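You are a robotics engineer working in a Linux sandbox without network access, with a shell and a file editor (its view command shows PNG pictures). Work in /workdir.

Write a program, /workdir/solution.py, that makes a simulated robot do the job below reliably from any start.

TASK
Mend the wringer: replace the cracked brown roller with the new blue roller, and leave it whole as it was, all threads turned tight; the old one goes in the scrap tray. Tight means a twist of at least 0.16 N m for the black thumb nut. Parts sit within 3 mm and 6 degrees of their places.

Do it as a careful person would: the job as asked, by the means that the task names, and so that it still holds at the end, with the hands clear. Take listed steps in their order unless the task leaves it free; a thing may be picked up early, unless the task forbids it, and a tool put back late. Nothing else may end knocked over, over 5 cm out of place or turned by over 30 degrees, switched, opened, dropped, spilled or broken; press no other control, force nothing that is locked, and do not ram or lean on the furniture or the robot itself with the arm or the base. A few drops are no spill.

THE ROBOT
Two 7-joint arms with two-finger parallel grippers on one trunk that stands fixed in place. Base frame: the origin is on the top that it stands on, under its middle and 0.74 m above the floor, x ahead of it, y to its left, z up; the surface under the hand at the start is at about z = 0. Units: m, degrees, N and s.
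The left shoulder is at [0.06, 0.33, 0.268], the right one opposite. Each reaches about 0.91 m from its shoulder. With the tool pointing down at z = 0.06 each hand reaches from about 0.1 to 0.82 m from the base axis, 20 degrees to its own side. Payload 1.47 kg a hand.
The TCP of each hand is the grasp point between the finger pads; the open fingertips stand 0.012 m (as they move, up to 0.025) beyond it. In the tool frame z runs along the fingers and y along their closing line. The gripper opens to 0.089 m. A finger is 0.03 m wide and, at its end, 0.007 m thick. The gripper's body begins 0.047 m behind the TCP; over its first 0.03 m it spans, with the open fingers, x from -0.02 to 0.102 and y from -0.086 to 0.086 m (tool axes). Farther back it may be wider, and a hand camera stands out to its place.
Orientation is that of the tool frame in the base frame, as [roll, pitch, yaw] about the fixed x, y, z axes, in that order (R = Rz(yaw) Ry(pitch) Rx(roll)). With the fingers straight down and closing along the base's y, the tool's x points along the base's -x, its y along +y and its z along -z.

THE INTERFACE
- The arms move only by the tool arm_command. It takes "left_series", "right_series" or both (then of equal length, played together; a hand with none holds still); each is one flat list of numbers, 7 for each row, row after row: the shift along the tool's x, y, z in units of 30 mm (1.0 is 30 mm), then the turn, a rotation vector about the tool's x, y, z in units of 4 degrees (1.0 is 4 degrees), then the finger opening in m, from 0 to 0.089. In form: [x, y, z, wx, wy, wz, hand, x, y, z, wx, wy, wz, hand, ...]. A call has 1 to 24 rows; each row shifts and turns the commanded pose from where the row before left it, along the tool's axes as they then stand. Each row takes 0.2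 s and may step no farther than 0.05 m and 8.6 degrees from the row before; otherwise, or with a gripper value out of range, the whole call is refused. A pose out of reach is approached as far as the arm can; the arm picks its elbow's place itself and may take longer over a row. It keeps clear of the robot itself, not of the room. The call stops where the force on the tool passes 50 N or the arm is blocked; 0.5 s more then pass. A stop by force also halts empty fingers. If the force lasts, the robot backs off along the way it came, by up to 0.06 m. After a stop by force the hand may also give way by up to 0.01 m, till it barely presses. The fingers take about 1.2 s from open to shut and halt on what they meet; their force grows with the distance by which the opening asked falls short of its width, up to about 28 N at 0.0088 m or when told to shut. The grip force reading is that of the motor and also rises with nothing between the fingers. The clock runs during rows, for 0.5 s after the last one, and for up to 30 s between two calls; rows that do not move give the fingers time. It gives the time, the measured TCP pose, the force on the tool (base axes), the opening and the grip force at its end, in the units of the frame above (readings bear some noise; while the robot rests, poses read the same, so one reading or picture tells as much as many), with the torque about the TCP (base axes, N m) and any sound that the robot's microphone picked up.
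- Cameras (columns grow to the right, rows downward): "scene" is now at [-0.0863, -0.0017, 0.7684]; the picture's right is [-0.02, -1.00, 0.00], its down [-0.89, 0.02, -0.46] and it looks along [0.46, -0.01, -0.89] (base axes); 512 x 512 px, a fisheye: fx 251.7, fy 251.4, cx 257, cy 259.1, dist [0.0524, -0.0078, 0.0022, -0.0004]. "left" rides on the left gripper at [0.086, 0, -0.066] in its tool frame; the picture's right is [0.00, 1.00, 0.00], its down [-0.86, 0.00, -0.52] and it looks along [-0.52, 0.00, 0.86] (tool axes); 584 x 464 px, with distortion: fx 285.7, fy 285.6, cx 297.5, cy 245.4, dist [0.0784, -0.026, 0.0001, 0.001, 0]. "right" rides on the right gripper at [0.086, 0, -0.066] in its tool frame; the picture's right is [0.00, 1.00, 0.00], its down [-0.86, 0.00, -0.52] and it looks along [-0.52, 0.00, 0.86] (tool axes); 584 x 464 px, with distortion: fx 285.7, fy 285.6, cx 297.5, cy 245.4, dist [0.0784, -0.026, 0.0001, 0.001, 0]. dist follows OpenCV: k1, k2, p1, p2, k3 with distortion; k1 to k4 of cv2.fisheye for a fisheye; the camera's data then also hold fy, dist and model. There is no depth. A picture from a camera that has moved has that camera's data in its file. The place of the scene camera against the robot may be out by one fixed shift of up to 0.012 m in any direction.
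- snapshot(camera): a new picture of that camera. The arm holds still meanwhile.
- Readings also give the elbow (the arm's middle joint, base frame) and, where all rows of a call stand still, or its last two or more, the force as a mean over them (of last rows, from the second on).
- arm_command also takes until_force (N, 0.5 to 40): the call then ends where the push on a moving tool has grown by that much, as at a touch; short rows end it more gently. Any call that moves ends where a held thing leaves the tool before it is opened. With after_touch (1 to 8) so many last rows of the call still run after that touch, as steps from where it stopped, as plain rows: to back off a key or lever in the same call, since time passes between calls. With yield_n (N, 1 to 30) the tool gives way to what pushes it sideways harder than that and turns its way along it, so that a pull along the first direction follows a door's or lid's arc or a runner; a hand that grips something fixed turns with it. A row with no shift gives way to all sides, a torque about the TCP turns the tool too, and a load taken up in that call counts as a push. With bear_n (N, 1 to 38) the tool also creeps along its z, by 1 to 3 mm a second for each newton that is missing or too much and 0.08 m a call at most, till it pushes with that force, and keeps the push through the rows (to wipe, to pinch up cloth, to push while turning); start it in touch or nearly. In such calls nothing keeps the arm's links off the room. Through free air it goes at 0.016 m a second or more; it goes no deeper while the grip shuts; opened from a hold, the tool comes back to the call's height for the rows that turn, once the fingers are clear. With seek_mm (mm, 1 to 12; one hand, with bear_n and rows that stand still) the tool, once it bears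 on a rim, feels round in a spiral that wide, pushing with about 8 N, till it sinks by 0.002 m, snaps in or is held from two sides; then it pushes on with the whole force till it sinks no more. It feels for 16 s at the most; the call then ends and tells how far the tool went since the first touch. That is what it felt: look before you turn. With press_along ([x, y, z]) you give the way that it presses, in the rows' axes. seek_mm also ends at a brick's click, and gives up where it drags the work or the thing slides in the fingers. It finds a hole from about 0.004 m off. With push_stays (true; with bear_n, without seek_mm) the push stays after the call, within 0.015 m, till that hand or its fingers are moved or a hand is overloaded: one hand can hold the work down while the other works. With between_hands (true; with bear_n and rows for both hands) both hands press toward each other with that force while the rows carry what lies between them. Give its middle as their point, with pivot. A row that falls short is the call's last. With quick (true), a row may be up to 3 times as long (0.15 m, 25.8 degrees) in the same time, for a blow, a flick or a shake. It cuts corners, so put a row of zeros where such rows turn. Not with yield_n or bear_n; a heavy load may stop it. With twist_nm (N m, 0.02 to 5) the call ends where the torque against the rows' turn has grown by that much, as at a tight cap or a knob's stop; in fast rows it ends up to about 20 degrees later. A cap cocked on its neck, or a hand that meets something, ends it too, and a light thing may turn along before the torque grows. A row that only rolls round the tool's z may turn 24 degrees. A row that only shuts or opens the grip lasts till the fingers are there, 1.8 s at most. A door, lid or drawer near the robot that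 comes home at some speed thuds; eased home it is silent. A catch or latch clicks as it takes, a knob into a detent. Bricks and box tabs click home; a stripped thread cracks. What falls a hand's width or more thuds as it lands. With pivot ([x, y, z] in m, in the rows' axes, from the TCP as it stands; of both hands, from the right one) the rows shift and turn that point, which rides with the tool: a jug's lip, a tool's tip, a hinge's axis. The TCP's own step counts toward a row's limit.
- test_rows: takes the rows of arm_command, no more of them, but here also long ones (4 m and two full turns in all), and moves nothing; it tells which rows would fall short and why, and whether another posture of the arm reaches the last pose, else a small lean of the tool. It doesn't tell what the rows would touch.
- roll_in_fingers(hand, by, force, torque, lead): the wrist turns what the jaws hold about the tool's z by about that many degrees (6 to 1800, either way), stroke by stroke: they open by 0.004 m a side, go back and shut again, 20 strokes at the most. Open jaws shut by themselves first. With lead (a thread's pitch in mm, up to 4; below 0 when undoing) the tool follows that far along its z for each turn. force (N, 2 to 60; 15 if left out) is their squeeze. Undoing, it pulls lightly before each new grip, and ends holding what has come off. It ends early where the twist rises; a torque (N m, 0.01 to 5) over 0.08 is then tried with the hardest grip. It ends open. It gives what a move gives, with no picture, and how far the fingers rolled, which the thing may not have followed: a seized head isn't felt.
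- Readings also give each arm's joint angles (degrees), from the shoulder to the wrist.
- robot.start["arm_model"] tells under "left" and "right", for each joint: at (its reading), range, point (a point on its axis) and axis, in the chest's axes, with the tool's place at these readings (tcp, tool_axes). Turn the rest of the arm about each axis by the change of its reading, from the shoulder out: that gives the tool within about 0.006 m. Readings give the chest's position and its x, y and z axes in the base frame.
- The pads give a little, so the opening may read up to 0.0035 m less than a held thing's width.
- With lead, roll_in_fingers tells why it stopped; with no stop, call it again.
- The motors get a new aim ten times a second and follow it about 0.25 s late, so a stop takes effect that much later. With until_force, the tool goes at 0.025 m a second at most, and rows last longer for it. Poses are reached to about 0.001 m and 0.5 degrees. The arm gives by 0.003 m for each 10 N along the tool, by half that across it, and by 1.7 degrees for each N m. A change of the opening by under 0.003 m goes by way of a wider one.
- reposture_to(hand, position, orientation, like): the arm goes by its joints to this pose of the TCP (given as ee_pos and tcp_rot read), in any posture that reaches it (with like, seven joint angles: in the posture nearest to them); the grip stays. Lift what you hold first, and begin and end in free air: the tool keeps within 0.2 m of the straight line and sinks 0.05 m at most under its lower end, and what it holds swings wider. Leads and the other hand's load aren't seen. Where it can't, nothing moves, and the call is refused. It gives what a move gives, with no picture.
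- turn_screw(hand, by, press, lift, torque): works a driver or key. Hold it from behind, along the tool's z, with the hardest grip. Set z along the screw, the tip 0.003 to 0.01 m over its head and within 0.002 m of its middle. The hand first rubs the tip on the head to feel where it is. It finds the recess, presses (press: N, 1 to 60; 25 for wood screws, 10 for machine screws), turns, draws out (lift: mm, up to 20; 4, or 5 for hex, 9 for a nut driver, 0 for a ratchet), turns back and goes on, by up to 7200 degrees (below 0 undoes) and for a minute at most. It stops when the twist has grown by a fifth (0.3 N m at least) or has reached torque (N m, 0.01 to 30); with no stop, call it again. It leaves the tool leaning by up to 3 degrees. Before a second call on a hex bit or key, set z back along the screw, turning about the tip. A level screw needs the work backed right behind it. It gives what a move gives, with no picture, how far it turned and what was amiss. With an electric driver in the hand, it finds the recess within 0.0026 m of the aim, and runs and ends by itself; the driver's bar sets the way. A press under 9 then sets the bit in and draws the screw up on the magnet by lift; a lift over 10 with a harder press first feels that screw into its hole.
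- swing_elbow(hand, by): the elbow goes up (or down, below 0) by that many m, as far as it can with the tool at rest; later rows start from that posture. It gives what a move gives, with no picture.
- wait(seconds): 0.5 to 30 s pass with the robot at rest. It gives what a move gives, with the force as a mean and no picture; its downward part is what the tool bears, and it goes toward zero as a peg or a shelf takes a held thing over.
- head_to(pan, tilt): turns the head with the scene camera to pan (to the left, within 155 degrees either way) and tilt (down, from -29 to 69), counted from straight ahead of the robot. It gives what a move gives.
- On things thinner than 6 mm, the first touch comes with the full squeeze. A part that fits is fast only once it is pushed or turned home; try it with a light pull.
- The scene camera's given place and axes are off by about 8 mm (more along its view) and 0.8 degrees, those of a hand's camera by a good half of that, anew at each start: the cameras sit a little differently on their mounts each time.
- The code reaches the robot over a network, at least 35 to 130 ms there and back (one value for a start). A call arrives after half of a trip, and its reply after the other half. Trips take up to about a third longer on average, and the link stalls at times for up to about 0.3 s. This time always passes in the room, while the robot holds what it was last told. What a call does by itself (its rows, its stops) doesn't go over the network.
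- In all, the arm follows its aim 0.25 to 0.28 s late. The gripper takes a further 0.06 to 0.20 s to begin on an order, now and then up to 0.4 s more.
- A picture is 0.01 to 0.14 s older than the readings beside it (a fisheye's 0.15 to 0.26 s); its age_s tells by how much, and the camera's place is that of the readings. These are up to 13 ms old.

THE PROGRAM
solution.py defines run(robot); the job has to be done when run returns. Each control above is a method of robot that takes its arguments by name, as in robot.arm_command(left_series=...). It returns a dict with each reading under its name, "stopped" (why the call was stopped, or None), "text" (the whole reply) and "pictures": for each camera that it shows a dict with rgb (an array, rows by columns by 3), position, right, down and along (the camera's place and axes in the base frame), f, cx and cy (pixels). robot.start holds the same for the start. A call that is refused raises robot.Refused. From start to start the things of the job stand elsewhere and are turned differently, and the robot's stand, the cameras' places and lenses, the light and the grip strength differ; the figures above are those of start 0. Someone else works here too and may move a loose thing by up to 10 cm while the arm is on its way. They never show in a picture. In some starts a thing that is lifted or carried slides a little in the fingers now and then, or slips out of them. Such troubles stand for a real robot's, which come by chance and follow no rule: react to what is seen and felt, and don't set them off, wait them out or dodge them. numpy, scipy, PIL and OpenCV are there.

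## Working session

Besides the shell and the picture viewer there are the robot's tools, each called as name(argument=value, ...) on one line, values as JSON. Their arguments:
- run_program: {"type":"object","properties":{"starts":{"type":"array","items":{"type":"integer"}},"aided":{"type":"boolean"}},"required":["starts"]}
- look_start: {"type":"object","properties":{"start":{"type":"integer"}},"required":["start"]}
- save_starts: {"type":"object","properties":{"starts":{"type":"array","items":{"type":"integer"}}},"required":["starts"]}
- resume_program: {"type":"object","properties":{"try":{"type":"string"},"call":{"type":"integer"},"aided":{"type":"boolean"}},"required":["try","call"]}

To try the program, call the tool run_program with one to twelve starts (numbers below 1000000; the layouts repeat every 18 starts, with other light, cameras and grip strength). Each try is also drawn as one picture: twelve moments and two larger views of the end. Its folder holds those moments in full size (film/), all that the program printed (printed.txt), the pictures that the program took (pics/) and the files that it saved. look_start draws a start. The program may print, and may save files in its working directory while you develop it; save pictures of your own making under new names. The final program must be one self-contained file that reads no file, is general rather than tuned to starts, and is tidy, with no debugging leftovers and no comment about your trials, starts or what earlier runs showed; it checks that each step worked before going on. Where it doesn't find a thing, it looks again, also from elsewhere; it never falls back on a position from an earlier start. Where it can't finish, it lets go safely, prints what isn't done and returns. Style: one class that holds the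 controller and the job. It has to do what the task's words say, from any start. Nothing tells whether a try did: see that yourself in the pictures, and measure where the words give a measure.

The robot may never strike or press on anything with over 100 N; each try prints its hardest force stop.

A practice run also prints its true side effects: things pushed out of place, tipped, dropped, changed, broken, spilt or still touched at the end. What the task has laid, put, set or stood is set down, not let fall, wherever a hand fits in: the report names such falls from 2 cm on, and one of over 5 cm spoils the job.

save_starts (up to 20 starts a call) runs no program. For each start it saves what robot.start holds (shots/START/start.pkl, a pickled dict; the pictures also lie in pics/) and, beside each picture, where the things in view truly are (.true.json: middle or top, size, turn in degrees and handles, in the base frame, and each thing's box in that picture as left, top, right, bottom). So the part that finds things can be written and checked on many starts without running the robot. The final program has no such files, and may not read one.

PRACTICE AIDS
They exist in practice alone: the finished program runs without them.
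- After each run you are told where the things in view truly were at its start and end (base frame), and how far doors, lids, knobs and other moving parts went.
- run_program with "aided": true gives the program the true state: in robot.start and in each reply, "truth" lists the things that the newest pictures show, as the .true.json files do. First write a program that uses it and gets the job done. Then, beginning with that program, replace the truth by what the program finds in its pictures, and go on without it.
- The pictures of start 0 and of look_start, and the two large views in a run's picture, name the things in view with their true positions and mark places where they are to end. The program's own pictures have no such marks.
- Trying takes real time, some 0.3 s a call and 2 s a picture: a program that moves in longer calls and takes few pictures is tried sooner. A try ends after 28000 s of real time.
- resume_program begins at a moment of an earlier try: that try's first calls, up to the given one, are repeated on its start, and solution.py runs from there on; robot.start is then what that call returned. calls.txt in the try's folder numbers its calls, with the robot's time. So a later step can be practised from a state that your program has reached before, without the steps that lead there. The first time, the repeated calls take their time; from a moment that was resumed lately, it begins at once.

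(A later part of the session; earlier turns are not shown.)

```bash
cd /workdir && cat dev/p2.py dev/p3.py
```

```text
class WringerRepair:
    def __init__(self, robot):
        self.robot = robot
        self.state = robot.start
        self.opening = dict.fromkeys(HANDS, OPEN)
        self.mount = {camera: np.eye(4) for camera in HANDS + ('scene',)}
        self.correction = np.eye(4)
        self.table_colour = {}
        self.calibrated = set()
        self.arms = {hand: self.read_arm(hand) for hand in HANDS}
        self.hands = HANDS
        self.ground = np.full(MAP_SHAPE, LOW, np.float32)
        self.table = np.ones(MAP_SHAPE, bool)
        self.poses = {}
        self.models = {}
        self.seated = set()
        self.misses = []
        self.held = None

    def part(self, name):
        """The model of a thing as it rests now."""
        return self.models.get(name) or MODELS.get(name) or MODELS[kind_of(name)]

    # ---- kinematics

    def read_arm(self, hand):
        model, chest = self.robot.start['arm_model'][hand], self.robot.start['chest position']
        axes = np.array(model['axis']) / np.linalg.norm(model['axis'], axis=1)[:, None]
        tool = shift(*np.add(model['tcp'], chest))
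        tool[:3, :3] = Rotation.from_matrix(np.transpose(model['tool_axes'])).as_matrix()
        return dict(axes=axes, points=np.add(model['point'], chest), at=np.array(model['at']),
                    range=np.array(model['range']), tool=tool, sense=np.sign(axes[0, 2]))

    def forward(self, hand, joints):
        arm, frame, points, axes = self.arms[hand], np.eye(4), [], []
        for axis, point, angle in zip(arm['axes'], arm['points'], np.radians(joints - arm['at'])):
            points.append(placed(frame, point))
            axes.append(frame[:3, :3] @ axis)
            joint = spin(axis * angle)
            joint[:3, 3] = point - joint[:3, :3] @ point
            frame = frame @ joint
        return frame @ arm['tool'], np.array(points), np.array(axes)

    def solve(self, hand, pose):
        """Joint angles of the elbow-up posture for a tool pose, or None."""
        arm, wrist = self.arms[hand], pose[:3, 3] - 0.25 * pose[:3, 2]
        if np.linalg.norm(wrist - arm['points'][1]) > 0.74:
            return None
        azimuth = self.azimuth(hand, wrist)
        roll = wrap(azimuth - bearing_of(pose[:3, 1]) - 90)
        joints = np.array([arm['sense'] * azimuth, -10, 0, 120, 0, 70, arm['sense'] * roll])
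        lowest, highest = (arm['range'] + [3, -3]).T
        for step in range(30):
            tool, points, axes = self.forward(hand, joints)
            error = np.r_[pose[:3, 3] - tool[:3, 3], 0.3 * turn_vector(pose @ inv(tool))]
            if np.linalg.norm(error) < 3e-4:
                return joints
            jacobian = np.vstack([np.cross(axes, tool[:3, 3] - points).T, 0.3 * axes.T])
            if step < 15:
                jacobian[:, 2] = 0
            else:
                jacobian[:, (joints <= lowest) | (joints >= highest)] = 0
            change = jacobian.T @ np.linalg.solve(jacobian @ jacobian.T + 1e-4 * np.eye(6), error)
            joints = joints + np.degrees(change) * min(1, 0.4 / np.abs(change).max())
            joints[6] = wrap(joints[6])
            joints = np.clip(joints, lowest, highest)
        return None

    def shoulder(self, hand):
        return self.arms[hand]['points'][0, :2]

    def azimuth(self, hand, point):
        return bearing_of(point[:2] - self.shoulder(hand))

    def heading(self, hand, pose):
        """Where the hand's camera points, counted from the arm's azimuth."""
        return wrap(bearing_of(pose[:3, 1]) + 90 - self.azimuth(hand, pose[:3, 3]))

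    def around_shoulder(self, hand, azimuth, radius, z, lean):
        return shift(*self.shoulder(hand), z) @ turn('z', azimuth) @ shift(radius) @ downward(0, lean)

    def lookout(self, hand, outward=40, radius=0.28):
        """A high pose, at an azimuth counted from straight ahead toward the hand's own side."""
        return self.around_shoulder(hand, outward * np.sign(self.shoulder(hand)[1]), radius, 0.42, 20)

    # ---- motion

    def tool(self, hand):
        pose = shift(*self.state[hand + '_ee_pos'])
        pose[:3, :3] = Rotation.from_euler('xyz', self.state[hand + '_tcp_rot'], degrees=True).as_matrix()
        return pose

    def width(self, hand):
        return self.state[hand + '_grip_width']

    def joints(self, hand):
        return np.array(self.state[hand + '_joint angles'])

    def rows(self, hand, poses, step, angle):
        rows, start = [], self.tool(hand)
        for pose in poses:
            distance, degrees = gap(start, pose)
            count = max(1, int(np.ceil(max(distance / step, degrees / angle))))
            change = inv(start) @ pose
            rotation = turn_vector(change) / count
            for i in range(count):
                along = placed(spin(-rotation * i), change[:3, 3] / count)
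                rows.append([*along / 0.03, *np.degrees(rotation) / 4, self.opening[hand]])
            start = pose
        return rows

    def send(self, hand, rows, **options):
        """Plays rows; returns why they were stopped, or None."""
        for i in range(0, len(rows), 24):
            series = {hand + '_series': np.ravel(rows[i:i + 24]).tolist()}
            self.state = self.robot.arm_command(**series, **options)
            if self.state['stopped']:
                return self.state['stopped']
        return None

    def move(self, hand, *poses, step=0.03, angle=7.0, **options):
        return self.send(hand, self.rows(hand, poses, step, angle), **options)

    def steadied(self, hand, pose):
        """The pose with the hand's present tilt where that is near enough, as small tilts jog the arm."""
        here = self.tool(hand)
        change = turn_vector(inv(here) @ pose)
        if np.degrees(np.linalg.norm(change[:2])) < 0.7:
            change[:2] = 0
        return shift(*(pose - here)[:3, 3]) @ here @ spin(change)

    def settle(self, hand, pose, tolerance=0.0006):
        for _ in range(4):
            aim = self.steadied(hand, pose)
            distance, degrees = gap(self.tool(hand), aim)
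            if distance < tolerance and degrees < 0.3:
                break
            self.move(hand, aim)
        return gap(self.tool(hand), pose)[0] < 0.003

    def grip(self, hand, opening):
        self.opening[hand] = opening
        self.send(hand, [[0, 0, 0, 0, 0, 0, opening]])

    def swing(self, hand, pose):
        """Takes an empty hand to a high pose by its joints, in the elbow-up posture."""
        joints = self.solve(hand, pose)
        if joints is None:
            return False
        angles = Rotation.from_matrix(pose[:3, :3]).as_euler('xyz', degrees=True)
        try:
            self.state = self.robot.reposture_to(hand=hand, position=pose[:3, 3].tolist(),
                                                 orientation=angles.tolist(), like=joints.tolist())
        except self.robot.Refused:
            return False
        return gap(self.tool(hand), pose)[0] < 0.01

    # ---- vision

    def look(self, camera):
        picture = self.robot.snapshot(camera=camera)['pictures'][camera]
        stated = np.eye(4)
        stated[:3] = np.transpose([picture[key] for key in ('right', 'down', 'along', 'position')])
        view = dict(picture, camera=camera, stated=self.correction @ stated, covers=[])
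        if camera in HANDS:
            view['covers'] = [placed(self.tool(camera), solid) for solid in finger_solids(self.width(camera))]
        if camera not in self.table_colour:
            ahead = project(view, self.eye(view), grid((0.1, -0.4), 0.02, (48, 21), 0.0))
            clear = look_up(self.unhidden(view), ahead) > 0.99
            self.table_colour[camera] = np.median(look_up(view['rgb'], ahead)[clear], axis=0)
        return dict(view, tones=tones(view['rgb'], self.table_colour[camera]))

    def eye(self, view):
        return view['stated'] @ self.mount[view['camera']]

    def unhidden(self, view, solids=()):
        """Mask of the pixels that neither the view's covers, such as the fingers, nor the given solids hide."""
        covered = np.zeros(view['rgb'].shape[:2], np.uint8)
        for solid in [*view['covers'], *solids]:
            between = np.concatenate([solid, (solid[:, None] + solid[::3]).reshape(-1, 3) / 2])
            fill_hull(covered, project(view, self.eye(view), between), 1)
        margin = 3 if view['camera'] in self.calibrated else 16
        return cv2.dilate(covered, np.ones((2 * margin + 1,) * 2, np.uint8)) == 0

    def singled_out(self, views, name):
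        """The views with the other parts covered up."""
        others = [placed(pose, solid) for other, pose in self.poses.items() for solid in self.part(other).solids
                  if other not in (name, 'wringer', 'tray') and name != 'tray']
        return [dict(view, covers=view['covers'] + others) for view in views]

    def votes(self, views, colour, points):
        """For a grid of points: how many views show the colour there, and how many show the place."""
        shown, seen = 0.0, 0.0
        for view in views:
            pixels, clear = project(view, self.eye(view), points), self.unhidden(view)
            shown = shown + look_up(colour_mask(view['tones'], colour) & clear, pixels)
            seen = seen + look_up(clear, pixels)
        return shown, seen

    def match(self, views, name, centre, reach, cell=0.004, avoid=()):
        """The best level placement of a thing's pattern within `reach` of `centre`, and its score."""
        def share(colour, z):
            shown, seen = self.votes(views, colour, places + [0, 0, z])
            return np.minimum(shown / np.maximum(0.7 * seen, 1.0), 1.0).astype(np.float32)

        pattern, views = self.part(name).pattern, self.singled_out(views, name)
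        half = int(max(np.linalg.norm(region[:, :2], axis=1).max() for _, region, _ in pattern) / cell) + 1
        size = 2 * (int(reach / cell) + half) + 1
        places = grid(np.subtract(centre[:2], cell * (size // 2)), cell, (size, size), 0.0)
        layers = [share(colour, region[0, 2]) for colour, region, _ in pattern]
        in_the_open = 0.3 + cv2.blur(share('table', 0.0), (2 * half + 1,) * 2) if is_small(name) else 1.0
        allowed = np.linalg.norm(places[..., :2] - centre[:2], axis=2) <= reach
        allowed &= look_up(self.table, on_map(places)) > 0.5
        for point in avoid:
            allowed &= np.linalg.norm(places[..., :2] - point[:2], axis=2) > 0.025
        best, best_score = None, -np.inf
        for yaw in (0,) if is_small(name) else range(0, 180, 3):
            score = np.where(allowed, 0.0, -9.0)
            for layer, (_, region, weight) in zip(layers, pattern):
                kernel = np.zeros((2 * half + 1,) * 2, np.float32)
                fill_hull(kernel, placed(turn('z', yaw), region)[:, :2] / cell + half, 1)
                score += in_the_open * cv2.filter2D(layer, -1, kernel * (weight / kernel.sum()))
            if score.max() > best_score:
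                best_score = score.max()
                best = shift(*places.reshape(-1, 3)[score.argmax()]) @ turn('z', yaw)
        return best, best_score

    def outline(self, view, solids, pose):
        """Points on the solids' silhouette (in their own frame) with its outward normals in the picture."""
        eye, points, normals, hulls = self.eye(view), [], [], []
        flats = []
        for solid in solids:
            seen = placed(inv(eye) @ pose, solid)
            flats.append((seen[:, :2] / np.maximum(seen[:, 2:], 0.004)).astype(np.float32))
            hulls.append(cv2.convexHull(flats[-1], returnPoints=False)[:, 0])
        for index, (solid, hull) in enumerate(zip(solids, hulls)):
            others = [flats[j][hulls[j]] for j in range(len(solids)) if j != index]
            for a, b in zip(solid[hull], solid[np.roll(hull, -1)]):
                count = int(np.clip(np.linalg.norm(b - a) / 0.002, 1, 30))
                for point in a + np.outer((np.arange(count) + 0.5) / count, b - a):
                    seen = placed(inv(eye) @ pose, point)
                    flat = tuple(seen[:2] / max(seen[2], 0.004))
                    if all(cv2.pointPolygonTest(other, flat, False) < 0 for other in others):
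                        points.append(point)
                        normals.append(point + 0.01 * (b - a))
        points, ahead = np.array(points), np.array(normals)
        along = project(view, eye, placed(pose, ahead)) - project(view, eye, placed(pose, points))
        return points, along[:, ::-1] * [1, -1] / np.linalg.norm(along, axis=1)[:, None]

    def edges(self, view, part, pose, reach):
        """Outline points, their normals, the pixels of the edges found across them, and weights."""
        points, normals = self.outline(view, part.outlined, pose)
        pixels = project(view, self.eye(view), placed(pose, points))
        steps = np.arange(-reach - 2.0, reach + 2.1, 0.5)
        lines = pixels[:, None] + steps[:, None] * normals[:, None]
        profile = look_up(view['tones'] @ np.float32(part.mix), lines)
        clear = look_up(self.unhidden(view, [placed(pose, solid) for solid in part.hiding]), lines) > 0.99
        fall = (profile[:, :-8] + profile[:, 2:-6] - profile[:, 6:-2] - profile[:, 8:]) / 2
        fall = np.where(clear[:, :-8] & clear[:, 8:], np.maximum(fall, 0), 0)
        steps = steps[4:-4]
        peak = np.argmax(fall * (1 - 0.4 * np.abs(steps) / reach), axis=1)
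        near = fall ** 4 * (np.abs(steps - steps[peak, None]) <= 2) + 1e-12
        found = pixels + normals * ((near @ steps) / near.sum(1))[:, None]
        weights = np.clip(fall.max(1) / 0.3, 0, 1) ** 2
        usable = clear[:, len(clear[0]) // 2 - 4] & clear[:, len(clear[0]) // 2 + 4]
        return points[usable], normals[usable], found[usable], weights[usable]

    def fit(self, views, part, pose, slack=None, reaches=None, mount_slack=None):
        """Fits a thing's outline to the edges in the views.

        `slack` tells how far the pose may shift (m) and turn (degrees) about its own axes, by default
        on its level; with `mount_slack` the camera's mount is fitted along. Returns the pose and the
        share of the outline that lies on an edge."""
        def changed(frame, change):
            return frame @ shift(*change[:3]) @ spin(np.radians(change[3:6]))

        camera, slack = views[0]['camera'], slack or (0.01, 0.01, 0, 0, 0, 8 * bool(part.period))
        scales = np.r_[slack, np.zeros(6) if mount_slack is None else mount_slack, 1.0]
        free, state = np.flatnonzero(scales), np.zeros(13)
        start, mount, support = pose, self.mount[camera], 0.0
        for reach in reaches or ((12, 8, 5, 3, 3) if camera in self.calibrated else (16, 12, 8, 7)):
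            found = [self.edges(view, part, pose, reach) for view in views]
            weights = np.concatenate([edges[3] for edges in found])
            if len(weights) < 8:
                return pose, 0.0

            def misfit(values):
                change = values * scales
                thing, fixing = changed(start, change[:6]), changed(mount, change[6:12])
                return np.nan_to_num(np.concatenate([
                    np.sum((project(view, view['stated'] @ fixing, placed(thing, points)) - pixels) * normals, 1)
                    for view, (points, normals, pixels, _) in zip(views, found)]) + change[12])

            residuals = misfit(state)
            slopes = np.transpose([(misfit(state + 0.01 * np.eye(13)[i]) - residuals) / 0.01 for i in free])
            step = np.zeros(len(free))
            for spread in np.geomspace(reach, 0.25 * reach, 6):
                trust = 0.3 * weights / (1 + ((residuals + slopes @ step) / spread) ** 2) ** 2
                step = -np.linalg.solve(slopes.T @ (trust[:, None] * slopes) + np.eye(len(free)),
                                        slopes.T @ (trust * residuals) + state[free])
            state[free] += step
            pose = changed(start, (state * scales)[:6])
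            self.mount[camera] = changed(mount, (state * scales)[6:12])
            support = np.mean(weights * (np.abs(misfit(state) - state[12] / 2) < reach / 2))
        return pose, support

    def silhouette(self, view, solids, pose):
        image = np.zeros(view['rgb'].shape[:2], np.uint8)
        for solid in solids:
            fill_hull(image, project(view, self.eye(view), placed(pose, solid)), 1)
        return image

    def agreement(self, views, solids, colour, pose):
        """How well the solids' silhouette and a colour cover each other in the views, from 0 to 1."""
        both, either = 0, 1
        for view in views:
            drawn = self.silhouette(view, solids, pose)
            blobs = cv2.connectedComponents(np.uint8(colour_mask(view['tones'], colour)))[1]
            shown = np.isin(blobs, blobs[drawn > 0]) & (blobs > 0)
            counted = cv2.dilate(drawn, np.ones((41, 41), np.uint8)) & self.unhidden(view)
            both, either = both + np.sum(drawn & shown & counted), either + np.sum((drawn | shown) & counted)
        return both / either

    def steel_share(self, views, part, pose):
        """How much of the place of a bearing's spring shows steel."""
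        places = [self.silhouette(view, part.hiding, pose) & self.unhidden(view) for view in views]
        steel = sum(np.sum(place & colour_mask(view['tones'], 'steel')) for place, view in zip(places, views))
        return steel / (np.sum(places) + 1)

    def brass_shift(self, view, pose):
        """By how many pixels the foot of a bearing between the fingers is off its place; None if it does not show."""
        drawn = self.silhouette(view, BLOCK[:2], pose)
        foot = np.flatnonzero(drawn.any(1))[0]
        brass = colour_mask(view['tones'], 'brass') & drawn.any(0)
        rows = np.flatnonzero(brass[foot - 25:foot + 28].sum(1) > 2)
        return abs(rows[0] - 29) if len(rows) else None
```

```bash
cd /workdir && cat dev/p4.py
```

```text
    # ---- the room

    def pillars(self):
        return np.array([*map(self.shoulder, HANDS), (0.0, 0.0)])

    def pillar_distance(self, points):
        return np.linalg.norm(points[..., None, :2] - self.pillars(), axis=-1).min(-1)

    def pillar_gap(self, points):
        """Clearance of points from the robot's columns, which carry wider parts above."""
        return (self.pillar_distance(points) - np.where(points[:, 2] > 0.17, 0.1, 0.06)).min()

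    def chart(self, views):
        """Maps the heights of what stays: bare table, low things, the tall white leaflet and what lies beyond."""
        bare = self.votes(views, 'table', FLOOR)[0] > 0.5
        top = largest_hull(cv2.erode(np.uint8(bare), np.ones((7, 7), np.uint8)))
        ground = np.where(bare & top, 0, LOW).astype(np.float32)
        unknown = ~bare & (self.footprints(self.poses, 0.03) == 0) & (self.pillar_distance(FLOOR) > 0.13)
        unknown = cv2.morphologyEx(np.uint8(closed(unknown, 7)), cv2.MORPH_OPEN, np.ones((9, 9), np.uint8)) > 0
        white = np.zeros(MAP_SHAPE, np.uint8)
        for z in np.arange(0.07, 0.26, 0.03):
            shown, table = (self.votes(views, colour, FLOOR + [0, 0, z])[0] for colour in ('white', 'table'))
            white[(shown > 1.5) & (table < 0.5) & unknown & top] = 1
        if white.any():
            leaflet = largest_hull(cv2.dilate(white, np.ones((25, 65), np.uint8), anchor=(40, 12)) & unknown & top)
            depths = [FLOOR[leaflet] @ turn('z', yaw)[:3, 0] for yaw in range(-40, 41)]
            behind = max((depth - depth.min() for depth in depths), key=lambda depth: np.maximum(0.03 - depth, 0).sum())
            ground[leaflet] = np.minimum(LEAFLET_SLOPE * behind + 0.005, TALL)
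        ground[~top & (FLOOR[..., 0] > 0.5)] = WALL
        ground[self.footprints(self.poses, 0.015) > 0] = 0
        self.ground = cv2.morphologyEx(ground, cv2.MORPH_OPEN, np.ones((3, 3), np.uint8))
        self.table = top & (self.ground <= LOW)

    def footprints(self, names, margin, ground=None):
        heights = np.zeros(MAP_SHAPE, np.float32) if ground is None else ground
        for name in names:
            for solid in self.part(name).solids:
                points = placed(self.poses[name], solid)
                layer = fill_hull(np.zeros_like(heights), on_map(points), points[:, 2].max())
                heights = np.maximum(heights, layer)
        size = 2 * round(margin / MAP_CELL) + 1
        return cv2.dilate(heights, cv2.getStructuringElement(cv2.MORPH_ELLIPSE, (size, size)))

    def heights(self, margin, without=()):
        return self.footprints([name for name in self.poses if name not in without], margin, self.ground)

    def headroom(self, heights, points):
        cells = np.round(on_map(points)).astype(int)
        columns, rows = np.clip(cells, 0, np.subtract(MAP_SHAPE[::-1], 1)).T
        return (points[:, 2] - heights[rows, columns]).min()

    def on_table(self, pose, margin=0.0):
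        """Whether a place is clear of the wringer and the tray."""
        return self.headroom(self.footprints(('wringer', 'tray'), margin), at_height(pose, 0.0)[None, :3, 3]) == 0

    def set_ground(self, place, height):
        """Corrects the low part of the map round a place."""
        near = np.linalg.norm((FLOOR - place)[..., :2], axis=2) < 0.05
        self.ground[near & (self.ground <= LOW)] = height

    def room(self, without):
        """Map of the distance to the nearest thing."""
        room = cv2.distanceTransform(np.uint8(self.heights(0.0, without) == 0), cv2.DIST_L2, 5) * MAP_CELL
        return np.minimum(room, self.pillar_distance(FLOOR) - 0.11)

    def parking(self, name, home=None):
        """Free places on the table for a part as (cost, pose), those handiest to `home` first."""
        home, part = self.poses[name] if home is None else home, self.part(name)
        room, places = self.room([] if part.loose else [name]), FLOOR[::4, ::4]
        radius = np.linalg.norm(places[..., :2] - self.shoulder(self.hands[0]), axis=2)
        costs = np.linalg.norm(places[..., :2] - home[:2, 3], axis=2) * 4 + np.maximum(abs(radius - 0.42) - 0.12, 0) * 15
        costs += np.maximum(0.32 - np.linalg.norm(places[..., :2] - self.shoulder(self.hands[1]), axis=2), 0) * 15
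        length = 0.0 if is_small(name) else np.ptp(np.concatenate(part.solids)[:, 0])
        roomy, spots = 0.14 if part.loose else 0.075, []
        for swing in range(-180, 180, 30) if part.period else (0,):
            level = turn('z', bearing_of(home[:3, 0]) + swing)
            spine = placed(level, [[x, 0, 0] for x in np.linspace(-length / 2, length / 2, 9)])
            clear = np.min([look_up(room, on_map(places + point)) for point in spine], 0)
            total = np.where(clear > 0.05, costs + abs(swing) / 240 + np.maximum(roomy - clear, 0) * 20, np.inf)
            while total.min() < 6:
                place = places.reshape(-1, 3)[total.argmin()]
                spots.append((total.min(), shift(*place) @ level))
                total[np.linalg.norm(places - place, axis=2) < 0.035] = np.inf
        return sorted(spots, key=first)[:400]

    def handy(self, name, part, home):
        """Parking places from which the main hand can take a part with its proper grip."""
        maps, tools = [self.heights(0.015, [name])], [tool for taking, _ in holds(part)[:2] for _, tool in taking]
        places = ((cost, pose) for cost, pose in self.parking(name, home)
                  if any(self.strain(self.hands[0], pose @ tool, part.opening, maps) < np.inf for tool in tools))
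        return list(itertools.islice(places, 60))

    # ---- planning

    def route(self, hand, start, end, load=None, without=()):
        """Tool poses from start to end that pass round the shoulder and low over all things, or None.

        `load` holds the points of a carried part in the tool's frame."""
        def polar(pose):
            azimuth, heading = self.azimuth(hand, pose[:3, 3]), self.heading(hand, pose)
            tilt = turn_vector(inv(downward(azimuth + heading)) @ pose)
            return np.array([azimuth, np.linalg.norm(pose[:2, 3] - self.shoulder(hand)), heading, *tilt])

        def misses_pillars(path):
            gaps = [self.pillar_gap(placed(pose, load)) for pose in (start, end, *path)]
            return min(gaps) > min(0.015, *gaps[:2]) - 0.004

        heights, points = self.heights(0.02, without), gripper_points(self.opening[hand])
        points = points if load is None else np.concatenate([points, load])
        origin, goal = polar(start), polar(end)
        span = np.abs(goal - origin)
        count = int(max(span[0] / 3, span[1] / 0.02, (span[0] + span[2]) / 7, span[3:].max() / 0.1)) + 3
        best, best_cost = None, np.inf
        for bulge, timing in itertools.product((0.0, -0.05, 0.05, 0.1, 0.2), (1.0, 0.5, 2.0)):
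            level = []
            for share in np.linspace(0, 1, count + int(abs(bulge) / 0.01)):
                azimuth, radius, heading, *tilt = origin + (goal - origin) * share ** np.array([1, 1, timing, 1, 1, 1])
                radius += bulge * np.sin(np.pi * share)
                level.append(shift(*self.shoulder(hand)) @ turn('z', azimuth) @ shift(radius) @ downward(heading) @ spin(tilt))
            needed = np.array([0.018 - self.headroom(heights, placed(pose, points)) for pose in level])
            needed[[0, -1]] = np.maximum(needed[[0, -1]], [start[2, 3], end[2, 3]])
            needed[1:-1] = maximum_filter1d(needed[1:-1], 3)
            needed = np.minimum(np.maximum.accumulate(needed), np.maximum.accumulate(needed[::-1])[::-1])
            path = [shift(z=z) @ pose for z, pose in zip(needed, level)]
            cost = needed.max() + 0.3 * needed.mean() + 0.3 * abs(bulge) + 0.01 * (timing != 1)
            if cost < best_cost and (load is None or misses_pillars(path)):
                best, best_cost = path, cost
        return best

    def ways_out(self, hand, name, tool, load, seated):
        """Ways for the tool to lead a part clear of its place: upward, and out of the wringer then sideways."""
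        up = shift(z=ENTRY[kind_of(name)] + 0.015 if seated else 0.02) @ tool
        ways = [[up]]
        if seated and kind_of(name) in ('bearing', 'roller'):
            heights, gripper = self.heights(0.01, [name]), gripper_points(self.part(name).opening)
            for side in (0.095, -0.095):
                steps = [shift(*self.poses['wringer'][:3, 1] * side * share) @ up for share in np.linspace(0.4, 1, 7)]
                room = min(self.headroom(heights, placed(step, np.concatenate([gripper, load]))) for step in steps)
                if room > 0.002 and self.pillar_gap(placed(steps[-1], load)) > 0.015 and self.solve(hand, steps[-1]) is not None:
                    ways.append([up, steps[-1]])
        return ways

    def haul(self, hand, name, pick, put, grasp):
        """Tool poses that carry a part, held at `grasp` in the tool's frame, to just above `put`; or None."""
        load, paths = placed(grasp, lattice(self.part(name).solids)), []
        for out, back in itertools.product(self.ways_out(hand, name, pick, load, name in self.seated),
                                           self.ways_out(hand, name, put, load, in_wringer(put @ grasp))):
            path = self.route(hand, out[-1], back[-1], load, [name])
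            if path:
                paths.append([*out, *path, *back[::-1]])
        return min(paths, key=effort, default=None)

    def strain(self, hand, pose, opening, maps):
        """How awkward a tool pose is; infinite where it is out of reach or the hand would touch something.

        `maps` are height maps with growing margins."""
        points = np.concatenate([placed(stage, gripper_points(opening)) for stage in (pose, retreat(pose)[0])])
        tight = [self.headroom(heights, points) < 0.001 for heights in maps]
        joints = None if tight[0] else self.solve(hand, pose)
        if joints is None:
            return np.inf
        limits = self.arms[hand]['range']
        spare = np.minimum(joints - limits[:, 0], limits[:, 1] - joints)
        missed = sum(np.allclose(pose, miss, atol=[0.3, 0.3, 0.3, 0.01]) for miss in self.misses)
        posture = np.sum(np.maximum(1 - spare / 20, 0) ** 2) + abs(joints[6]) / 600 + abs(joints[4]) / 150
        return 0.7 * sum(tight) ** 2 + missed + posture + max(15 - joints[5], 0) / 30

    def reachable(self, hand, poses):
        rows = self.rows(hand, poses, 4.0, 180.0)
        try:
            reply = self.robot.test_rows(**{hand + '_series': np.ravel(rows).tolist()})
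        except self.robot.Refused:
            return False
        return 'every row is in reach' in reply['text']

    def options(self, hand, name, targets):
        """Ways to take a part and set it down, as (cost, tool pose there, tool pose at the target, target)."""
        def rated(pose, tools):
            around = [self.ground] if kind_of(name) == 'bearing' and in_wringer(pose) else maps
            tools = [(cost + self.strain(hand, pose @ tool, part.opening, around), pose @ tool) for cost, tool in tools]
            return sorted((tool for tool in tools if tool[0] < np.inf), key=first)[:3]

        part, found = self.part(name), []
        maps = [self.heights(margin, [name]) for margin in (0.0, 0.005, 0.01)]
        for taking, setting in [(None, as_held(part, self.held[2]))] if self.held else holds(part):
            picks = [(0.0, self.tool(hand))] if self.held else rated(self.poses[name], taking)
            puts = ((cost, target, rated(target, setting)) for cost, target in targets if picks)
            for cost, target, tools in itertools.islice((put for put in puts if put[2]), 12):
                pairs = [(cost + a + b + abs(self.heading(hand, pick) - self.heading(hand, put)) / 500, pick, put)
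                         for a, pick in picks for b, put in tools]
                found += [(total + 0.2 * rank, pick, put, target)
                          for rank, (total, pick, put) in enumerate(sorted(pairs, key=first))]
        return sorted(found, key=first)

    def plan(self, hand, name, targets):
        """The best option for which the robot confirms the whole way, or None. Short, low ways are preferred."""
        def thinned(path, count):
            return [path[i] for i in np.linspace(0, len(path) - 1, count).round().astype(int)]

        barred = set()
        options = (option for option in self.options(hand, name, targets) if option[1].tobytes() not in barred)
        for _ in range(8):
            ways = []
            for cost, pick, put, target in itertools.islice(options, 20):
                path = self.haul(hand, name, pick, put, inv(pick) @ self.poses[name])
                if path:
                    ways.append((cost + effort(path), path, pick, put, target))
            for _, path, pick, put, target in (way for way in sorted(ways, key=first) if way[2].tobytes() not in barred):
                there = [] if self.held else thinned(self.route(hand, self.tool(hand), pick), 7) + [pick]
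                if self.reachable(hand, [*there, *thinned(path, 14), put]):
                    return pick, put, target
                if there and not self.reachable(hand, there):
                    barred.add(pick.tobytes())
        return None

    # ---- moving about

    def rise(self, hand):
        here = self.tool(hand)
        for outward in (0.0, 0.1):
            away = turn('z', self.azimuth(hand, here[:3, 3]))[:3, 0] * outward
            self.move(hand, shift(*away) @ at_height(here, max(here[2, 3], 0.36)), step=0.045)
            if self.tool(hand)[2, 3] > 0.34:
                break

    def glide(self, hand, pose):
        """Takes an empty hand over all things to a pose; True if it strikes something on the way and gives up."""
        struck = 'force' in (self.move(hand, *self.route(hand, self.tool(hand), pose), pose, step=0.04) or '')
        if struck:
            self.rise(hand)
        return struck

    def relocate(self, hand, pose):
        """Takes an empty hand up, over to above the pose by its joints, and down to it."""
        self.rise(hand)
        if self.swing(hand, at_height(pose, max(pose[2, 3], 0.36))):
            self.move(hand, pose, step=0.04)
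        else:
            self.swing(hand, self.around_shoulder(hand, self.azimuth(hand, pose[:3, 3]), 0.35, 0.38, 0))
            self.glide(hand, pose)

    def travel(self, hand, pose):
        """Takes an empty hand to a pose that is open from above, with the arm in its usual posture."""
        usual = self.solve(hand, self.tool(hand))
        if usual is not None and np.abs(usual - self.joints(hand)).max() < 25 and self.glide(hand, pose):
            return False
        if gap(self.tool(hand), pose)[0] > 0.006 or gap(self.tool(hand), pose)[1] > 2:
            self.relocate(hand, pose)
        return gap(self.tool(hand), pose)[0] < 0.006

    def stow(self, hand):
        if gap(self.tool(hand), self.lookout(hand))[0] > 0.02:
            self.relocate(hand, self.lookout(hand))

    def vantage(self, hand, point, height, heading=0.0, lean=0.0):
        """A free pose for the open hand over a point."""
        radius = np.clip(np.linalg.norm(point[:2] - self.shoulder(hand)), 0.2 if heading else 0.27, 0.55)
        pose = self.around_shoulder(hand, self.azimuth(hand, point), radius, 0.0, 0)
        pose = pose @ turn('z', -heading) @ turn('y', min(max(radius - 0.27, 0) * 150, lean))
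        needed = 0.03 - self.headroom(self.heights(0.02), placed(pose, gripper_points(OPEN)))
        return shift(z=max(needed, point[2] + height)) @ pose

    def hover(self, hand, point, height):
        """Puts the other hand away and brings this one, open, over a point."""
        self.stow(HANDS[1 - HANDS.index(hand)])
        self.opening[hand] = OPEN
        self.travel(hand, self.vantage(hand, point, height))

    def round_about(self, pose, height, lean=0.0):
        """Pictures of a place from three sides."""
        hand, views = self.nearest_hand(pose), []
        self.hover(hand, pose[:3, 3], height)
        for heading in (-120, 120, 0):
            self.glide(hand, self.vantage(hand, pose[:3, 3], height, heading, lean))
            views.append(self.look(hand))
        return views

    def nearest_hand(self, pose):
        near = np.linalg.norm(pose[:2, 3] - self.shoulder(self.hands[0])) < 0.6
        return self.hands[0] if near else min(HANDS, key=lambda hand: np.linalg.norm(pose[:2, 3] - self.shoulder(hand)))
```

```bash
cd /workdir && sed -n 1,330p dev/p5.py
```

```text
    # ---- finding things

    def survey(self, farther=0.0):
        """Pictures of the whole table from both hands and from the head."""
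        views = []
        for hand in HANDS:
            self.stow(hand)
            self.grip(hand, OPEN)
        for hand in HANDS:
            for outward, radius in ((-10, 0.33), (-50, 0.33), (95, 0.25), (40, 0.28)):
                if self.swing(hand, self.lookout(hand, outward, radius + farther)):
                    views.append(self.look(hand))
            self.stow(hand)
        self.state = self.robot.head_to(pan=0, tilt=60)
        return views + [self.look('scene')]

    def find_things(self):
        views = self.survey()
        for name in ('wringer', 'tray', 'new roller'):
            pose, score = self.match(views, name, TABLE_MIDDLE, 0.85, 0.006)
            note('found', name, fmt(pose), round(score, 2))
            if score < 0.4:
                views = self.survey(0.08) + views
                pose, score = self.match(views, name, TABLE_MIDDLE, 0.85, 0.006)
            if score < 0.3:
                raise RuntimeError(f'the {name} is not to be seen')
            self.poses[name] = pose
        views = [view for view in views if view['camera'] in HANDS]
        ends = [self.poses['wringer'] @ turn('z', yaw) for yaw in (0, 180)]
        self.poses['wringer'] = max(ends, key=lambda frame: self.handle_score(views, frame))
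        self.chart(views)
        self.fill_wringer()
        middle = (self.poses['wringer'] + self.poses['new roller'])[:2, 3] / 2
        self.hands = sorted(HANDS, key=lambda hand: np.linalg.norm(middle - self.shoulder(hand)))

    def handle_score(self, views, frame):
        """How well the views agree on a wooden crank handle at the frame's far end."""
        points = placed(frame, grid((0.19, -0.06), 0.004, (31, 9), 0.128))
        (wood, seen), (table, _) = self.votes(views, 'wood', points), self.votes(views, 'table', points)
        return ((wood - table).mean(1) / np.maximum(seen.mean(1), 2)).max()

    def fill_wringer(self):
        self.seated = set(SEATS) - {'new roller', 'near spring', 'far spring'}
        self.poses.update({name: self.poses['wringer'] @ SEATS[name] for name in self.seated})

    def seat(self, name):
        """Where a part comes to rest when it is put in; for a nut that is the tip of its rod."""
        return self.poses['wringer'] @ SEATS[name] @ shift(z=THREAD * (kind_of(name) == 'nut'))

    def circle(self, hand, pose, distance):
        """Pictures of a nut on its rod from round about."""
        def aim(heading, lean):
            return shift(*pose[:3, 3]) @ shift(z=0.0135) @ downward(azimuth + heading, lean) @ shift(z=-distance)

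        views, azimuth = [], self.azimuth(hand, pose[:3, 3])
        self.travel(hand, aim(0, 0))
        for heading, lean in ((-135, 0), (-45, 25), (45, 0), (135, 25)):
            self.move(hand, aim(heading, lean))
            views.append(self.look(hand))
        return views

    def measure_rod(self, hand, name):
        """The place of a nut on its rod; the first one also tells how the hand's camera sits."""
        nut, pose, slack = MODELS['nut'], self.poses[name], (0.01, 0.01, 0.001, 0, 0, 0)
        for _ in range(3):
            views = self.circle(hand, pose, 0.13)
            guesses = [pose @ shift(*offset) for offset in box((0, -0.012, 0.012), (0, -0.012, 0.012, -0.024, 0.024), (0,))]
            pose = max((self.fit(views, nut, guess, slack, (16, 10, 7))[0] for guess in guesses),
                       key=lambda guess: self.agreement(views, nut.solids, nut.colour, guess))
            note('rod guess', name, fmt(pose))
            mount_slack = None if hand in self.calibrated else MOUNT_SLACK
            pose, _ = self.fit(views, nut, pose, slack, (20, 16, 10, 5, 3, 3), mount_slack)
            views += self.circle(hand, pose, 0.05)
            pose, support = self.fit(views, nut, pose, slack, (10, 5, 3, 3), mount_slack)
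            note('rod', name, fmt(pose), round(support, 2))
            if support > 0.6:
                self.calibrated.add(hand)
                return pose[:2, 3]
        raise RuntimeError(f'the {name} is not to be seen on the wringer')

    def measure_wringer(self):
        rods = {name: self.measure_rod(self.hands[0], name) for name in ('far nut', 'near nut')}
        span = rods['far nut'] - rods['near nut']
        if abs(np.linalg.norm(span) - 2 * ROD_SPAN) > 0.004:
            raise RuntimeError('the nuts are not where the wringer has its rods')
        self.poses['wringer'] = shift(*(rods['near nut'] + span / 2)) @ turn('z', bearing_of(span))
        note('wringer', fmt(self.poses['wringer']), np.linalg.norm(span))
        self.fill_wringer()

    def confirm(self, views, name, pose):
        """Whether the pictures show a thing at a pose."""
        seen, support = self.fit(views, self.part(name), pose)
        distance, degrees = gap(seen, pose)
        note('confirm', name, fmt(seen), round(support, 2), round(1000 * distance, 1), round(degrees, 1))
        return support > 0.4 and distance < (0.006 if views[0]['camera'] in self.calibrated else 0.014) and degrees < 7

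    def recognise(self, views, name, place):
        """Whether the thing lies at a place; if so, its pose and its way of resting are noted."""
        last, fits, views = bearing_of(self.poses.get(name, place)[:3, 0]), [], self.singled_out(views, name)
        levels = (0.0,) if name == 'tray' or self.on_table(place, 0.015) else (0.0, 0.004, 0.01)
        for kind in [kind for kind in MODELS if kind_of(kind) == kind_of(name)] if is_small(name) else [name]:
            part = MODELS[kind]
            yaws = np.arange(0, part.period or 1, 30) if is_small(name) else [wrap(2 * (bearing_of(place[:3, 0]) - last)) / 2]
            for yaw, level, along in itertools.product(yaws, levels, part.doubt):
                pose, support = self.fit(views, part, shift(*place[:2, 3], level) @ turn('z', last + yaw) @ shift(along))
                looks = [(part.outlined + part.hiding, part.colour)] + [(part.outlined, colour) for colour in part.hues]
                cover = max(self.agreement(views, solids, colour, pose) for solids, colour in looks)
                fits.append((support + cover - 5 * level, support, cover, kind, pose))
        score, support, _, kind, pose = max(fits, key=first)
        note('recognise', name, fmt(place), [(fit[3], fmt(fit[4]), round(fit[1], 2), round(fit[2], 2)) for fit in [max(fits, key=first)] + sorted([f for f in fits if f[3] != kind], key=first)[-1:]])
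        if support < 0.3 or score < 1.1:
            return False
        if views[0]['camera'] not in self.calibrated:
            pose, _ = self.fit(views, MODELS[kind], pose, mount_slack=MOUNT_SLACK)
        self.poses[name], self.models[name] = pose, MODELS[kind]
        self.set_ground(pose[:3, 3], pose[2, 3])
        return True

    def whereabouts(self, name, last):
        """Yields places where a loose thing may lie: its last one, then others near that, then all over the table."""
        views, tried = [], []
        yield last
        for centre, reach, count in ((last, 0.2, 2), (self.poses['wringer'], 0.68, 4), (last, 0.35, 4)):
            views += self.survey() if reach > 0.5 else self.round_about(last, 0.25, 20)
            for _ in range(count):
                place, score = self.match(views, name, centre[:3, 3], reach, avoid=tried)
                note('search', name, reach, fmt(place), round(score, 2))
                if score > 0.2:
                    tried.append(place[:3, 3])
                    yield place

    def locate(self, name, last=None):
        """Finds a loose thing and measures its pose. Returns the pictures that show it."""
        for place in self.whereabouts(name, self.poses[name] if last is None else last):
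            for reach in (0.11, 0.03):
                views, aim = self.round_about(place, self.part(name).overhead), place
                place, score = self.match(views, name, aim[:3, 3], reach, 0.002 if is_small(name) else 0.004)
                note('match', name, fmt(place), round(score, 2))
                if score < 0.15 or gap(place, aim)[0] < 0.035:
                    break
            if score >= 0.15 and self.recognise(views, name, place):
                return views
        raise RuntimeError(f'the {name} is not to be found')

    def check_spring(self, views, name):
        """Looks for a bearing's spring if the pictures show the bearing without it."""
        spring, pose = spring_of(name), self.poses[name]
        if spring and spring not in self.poses and self.steel_share(views, self.part(name), pose) < 0.25:
            self.locate(spring, beneath(pose))

    def loose_parts(self, but):
        return sorted(set(self.poses) - self.seated - {but, 'wringer', 'tray'})

    def crowd(self, name):
        """The loose parts that lie within a finger's width of one."""
        around = self.footprints([name], 0.025) > 0
        return [other for other in self.loose_parts(name) if self.footprints([other], 0.0)[around].any()]

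    def review(self, name):
        """Finds a part that has fallen, and the loose parts round it, which it may have knocked."""
        views = {name: self.locate(name)}
        for other in self.loose_parts(name):
            with contextlib.suppress(RuntimeError):
                if gap(self.poses[other], self.poses[name])[0] < (0.1 if is_small(name) else 0.25):
                    views[other] = self.locate(other)
        for part in views:
            with contextlib.suppress(RuntimeError):
                self.check_spring(views[part], part)

    # ---- handling parts

    def holding(self, hand):
        return self.width(hand) > self.opening[hand] + 0.0095

    def squeeze(self, hand, name):
        part = self.part(name)
        self.grip(hand, 0.0 if part.loose else part.width - 0.014)
        return self.holding(hand) and (part.loose or abs(self.width(hand) - part.width) < 0.004)

    def let_go(self, hand, name):
        self.grip(hand, self.part(name).opening)
        self.held = None
        self.move(hand, *retreat(self.tool(hand)), step=0.015)

    def choose(self, name, targets):
        """A hand and its plan for taking a part to one of the targets, or else to a handier place; or None.

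        The last value tells whether the plan ends at a target."""
        part = self.part(name)
        for final in (True, False):
            if not final and is_small(name) and name not in self.seated:
                self.models[name] = loosely(part)
            places = targets if final or not targets else self.handy(name, part, targets[0][1])
            for hand in self.hands if places else ():
                farthest = max(np.linalg.norm(pose[:2, 3] - self.shoulder(hand)) for pose in (self.poses[name], places[0][1]))
                if farthest < 0.8 and (hand in self.calibrated or not in_wringer(places[0][1])):
                    if np.linalg.norm((self.tool(hand) - self.poses[name])[:2, 3]) > 0.06 or self.tool(hand)[2, 3] > 0.4:
                        self.hover(hand, self.poses[name][:3, 3], 0.12)
                    self.opening[hand] = self.part(name).opening
                    plan = self.plan(hand, name, places)
                    if plan:
                        return hand, plan, final
        return None

    def rake(self, name):
        """Draws a part that no hand can grip a little way into the open, with shut fingertips pressing on its top."""
        room, points = np.minimum(self.room([name]), 0.06), placed(self.poses[name], lattice(self.part(name).solids))
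        way = max((turn('z', yaw)[:3, 0] for yaw in range(0, 360, 15)),
                  key=lambda direction: look_up(room, on_map(points + 0.035 * direction)[None]).mean())
        top, stroke = shift(*-0.01 * way) @ at_height(beneath(self.poses[name]), points[:, 2].max()), shift(*0.04 * way)
        maps, starts = [self.heights(margin, [name]) for margin in (0.0, 0.005, 0.01)], []
        for hand, heading, lean in itertools.product(self.hands, range(0, 360, 90), (0, 12, -12, 25, -25)):
            tool = shift(*top[:3, 3]) @ downward(bearing_of(way) + heading, lean) @ shift(z=-tip_reach(0.0))
            cost = self.strain(hand, tool, 0.0, maps) + self.strain(hand, stroke @ tool, 0.0, maps)
            starts.append((cost + abs(lean) / 20 + heading % 180 / 45 + self.hands.index(hand), hand, tool))
        cost, hand, tool = min(starts, key=first)
        note('rake', name, hand, round(cost, 2), np.round(way, 2), fmt(tool), np.round(tool[:3, 2], 2))
        if cost == np.inf or name in self.seated:
            raise RuntimeError(f'no hand can move the {name}')
        self.hover(hand, top[:3, 3], 0.12)
        self.grip(hand, 0.0)
        if self.travel(hand, shift(z=0.04) @ tool):
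            touched = self.move(hand, shift(z=0.006 - top[2, 3]) @ tool, step=0.004, until_force=3)
            if touched and (self.tool(hand) - tool)[2, 3] < 0.012:
                self.move(hand, stroke @ self.tool(hand), step=0.002, bear_n=5)
            self.move(hand, shift(z=0.07) @ self.tool(hand), step=0.015)

    def close_in(self, hand, name, pick):
        """Brings the fingers round a part and grips it; False if it has gone or is badly held."""
        clear, hover = retreat(pick)
        if self.travel(hand, hover):
            if name not in self.seated and not self.confirm([self.look(hand)], name, self.poses[name]):
                self.misses.append(pick)
                return False
            self.settle(hand, hover, 0.001)
            stopped = self.move(hand, clear, shift(z=0.002) @ pick, step=0.005, until_force=6)
            if not stopped and self.settle(hand, pick) and self.squeeze(hand, name):
                self.held = hand, name, inv(self.tool(hand)) @ self.gripped(hand, name)
                return True
            note('missed', name, stopped, self.width(hand))
            self.let_go(hand, name)
        self.misses.append(pick)
        return False

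    def gripped(self, hand, name):
        """Where a part lies once the fingers have centred and squared it."""
        tool, part, pose = self.tool(hand), self.part(name), self.poses[name]
        across = tool[:3, 1]
        pose = shift(*across * (across @ (tool[:3, 3] - placed(pose, [0, 0, part.z])))) @ pose
        if part.period and not part.loose:
            pose = pose @ turn('z', (bearing_of(across) - bearing_of(pose[:3, 0]) + 45) % 90 - 45)
        return pose

    def carry(self, hand, name, put):
        """Lifts the held part and brings it over the tool pose `put`; False if that did not work out."""
        path = self.haul(hand, name, self.tool(hand), put, self.held[2])
        if not path:
            return False
        if name in self.seated and self.move(hand, path[0], step=0.005, until_force=20) and self.holding(hand):
            raise RuntimeError(f'the {name} sticks in the wringer')
        self.seated.discard(name)
        if self.holding(hand):
            self.move(hand, *path, step=0.025, angle=6)
        return self.holding(hand) and gap(self.tool(hand), path[-1])[0] < 0.008

    def set_down(self, hand, name, put, target):
        """Lowers the held part till it touches and lets go; False if it is lost or does not meet the table.

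        After an early touch the place is shunned, and the part is taken to hang that much lower in the fingers."""
        self.settle(hand, shift(z=0.02) @ put, 0.0015)
        for _ in range(2):
            touched = self.move(hand, shift(z=-0.028) @ put, step=0.003, until_force=2.5)
            height = (self.tool(hand) - put)[2, 3]
            if height < 0.009:
                break
        note('set down', name, round(1000 * height, 1), bool(self.state['stopped']))
        if not self.holding(hand):
            return False
        if height > 0.009 or not touched:
            self.set_ground(target[:3, 3], LOW)
            self.held = hand, name, inv(put) @ shift(z=-max(height, 0)) @ put @ self.held[2]
            return False
        self.poses[name] = shift(*(self.tool(hand) - put)[:2, 3]) @ target
        self.let_go(hand, name)
        return True

    def sag(self, hand, name):
        """How far the held part has slid down in the fingers."""
        pose = self.tool(hand) @ self.held[2]
        seen, support = self.fit([self.look(hand)], self.part(name), pose, (0, 0, 0.004, 0, 0, 0))
        note('sag', name, fmt(pose), fmt(seen), round(support, 2))
        return np.clip((pose - seen)[2, 3], -0.006, 0.006) if support > 0.4 else 0.0

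    def lower(self, hand, aim, entry):
        """Lowers a held part toward the tool pose `aim`, in short steps as long as one end may catch and tilt it."""
        def tilting():
            return self.tool(hand)[:3, 1] @ self.state[hand + '_ft_torque']

        free = tilting()
        for height in np.arange(entry + 0.006, entry / 2, -0.005):
            stopped = self.move(hand, self.steadied(hand, shift(z=height) @ aim), step=0.002, until_force=8)
            if stopped or abs(tilting() - free) > 0.3:
                note('caught', bool(stopped), round(tilting() - free, 2))
                return
        for force in (3, 8):
            self.move(hand, self.steadied(hand, shift(z=-0.007) @ aim), step=0.003, until_force=force)
            if (self.tool(hand) - aim)[2, 3] < 0.0015:
                return

    def askew(self, hand, name, has_caught):
        """Whether a held bearing has slid too far in the fingers to go into its slot."""
        if kind_of(name) != 'bearing':
            return False
        pixels = self.brass_shift(self.look(hand), self.tool(hand) @ self.held[2])
        note('askew', name, pixels)
        return has_caught if pixels is None else pixels > 8

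    def fit_in(self, hand, name, put):
        """Lowers a held part onto its rods or into its slots, feeling round where it catches."""
        entry, fingers = ENTRY[kind_of(name)], turn('z', bearing_of(put[:3, 1]) - 90)
        if kind_of(name) == 'nut':
            put = shift(z=self.sag(hand, name)) @ put
        for offset in SEARCH:
            aim = shift(*fingers[:3, :2] @ offset) @ put
            self.settle(hand, shift(z=entry + 0.012) @ aim, 0.0008)
            if not self.holding(hand) or self.askew(hand, name, offset.any()):
                return False
            self.lower(hand, aim, entry)
            height = (self.tool(hand) - put)[2, 3]
```

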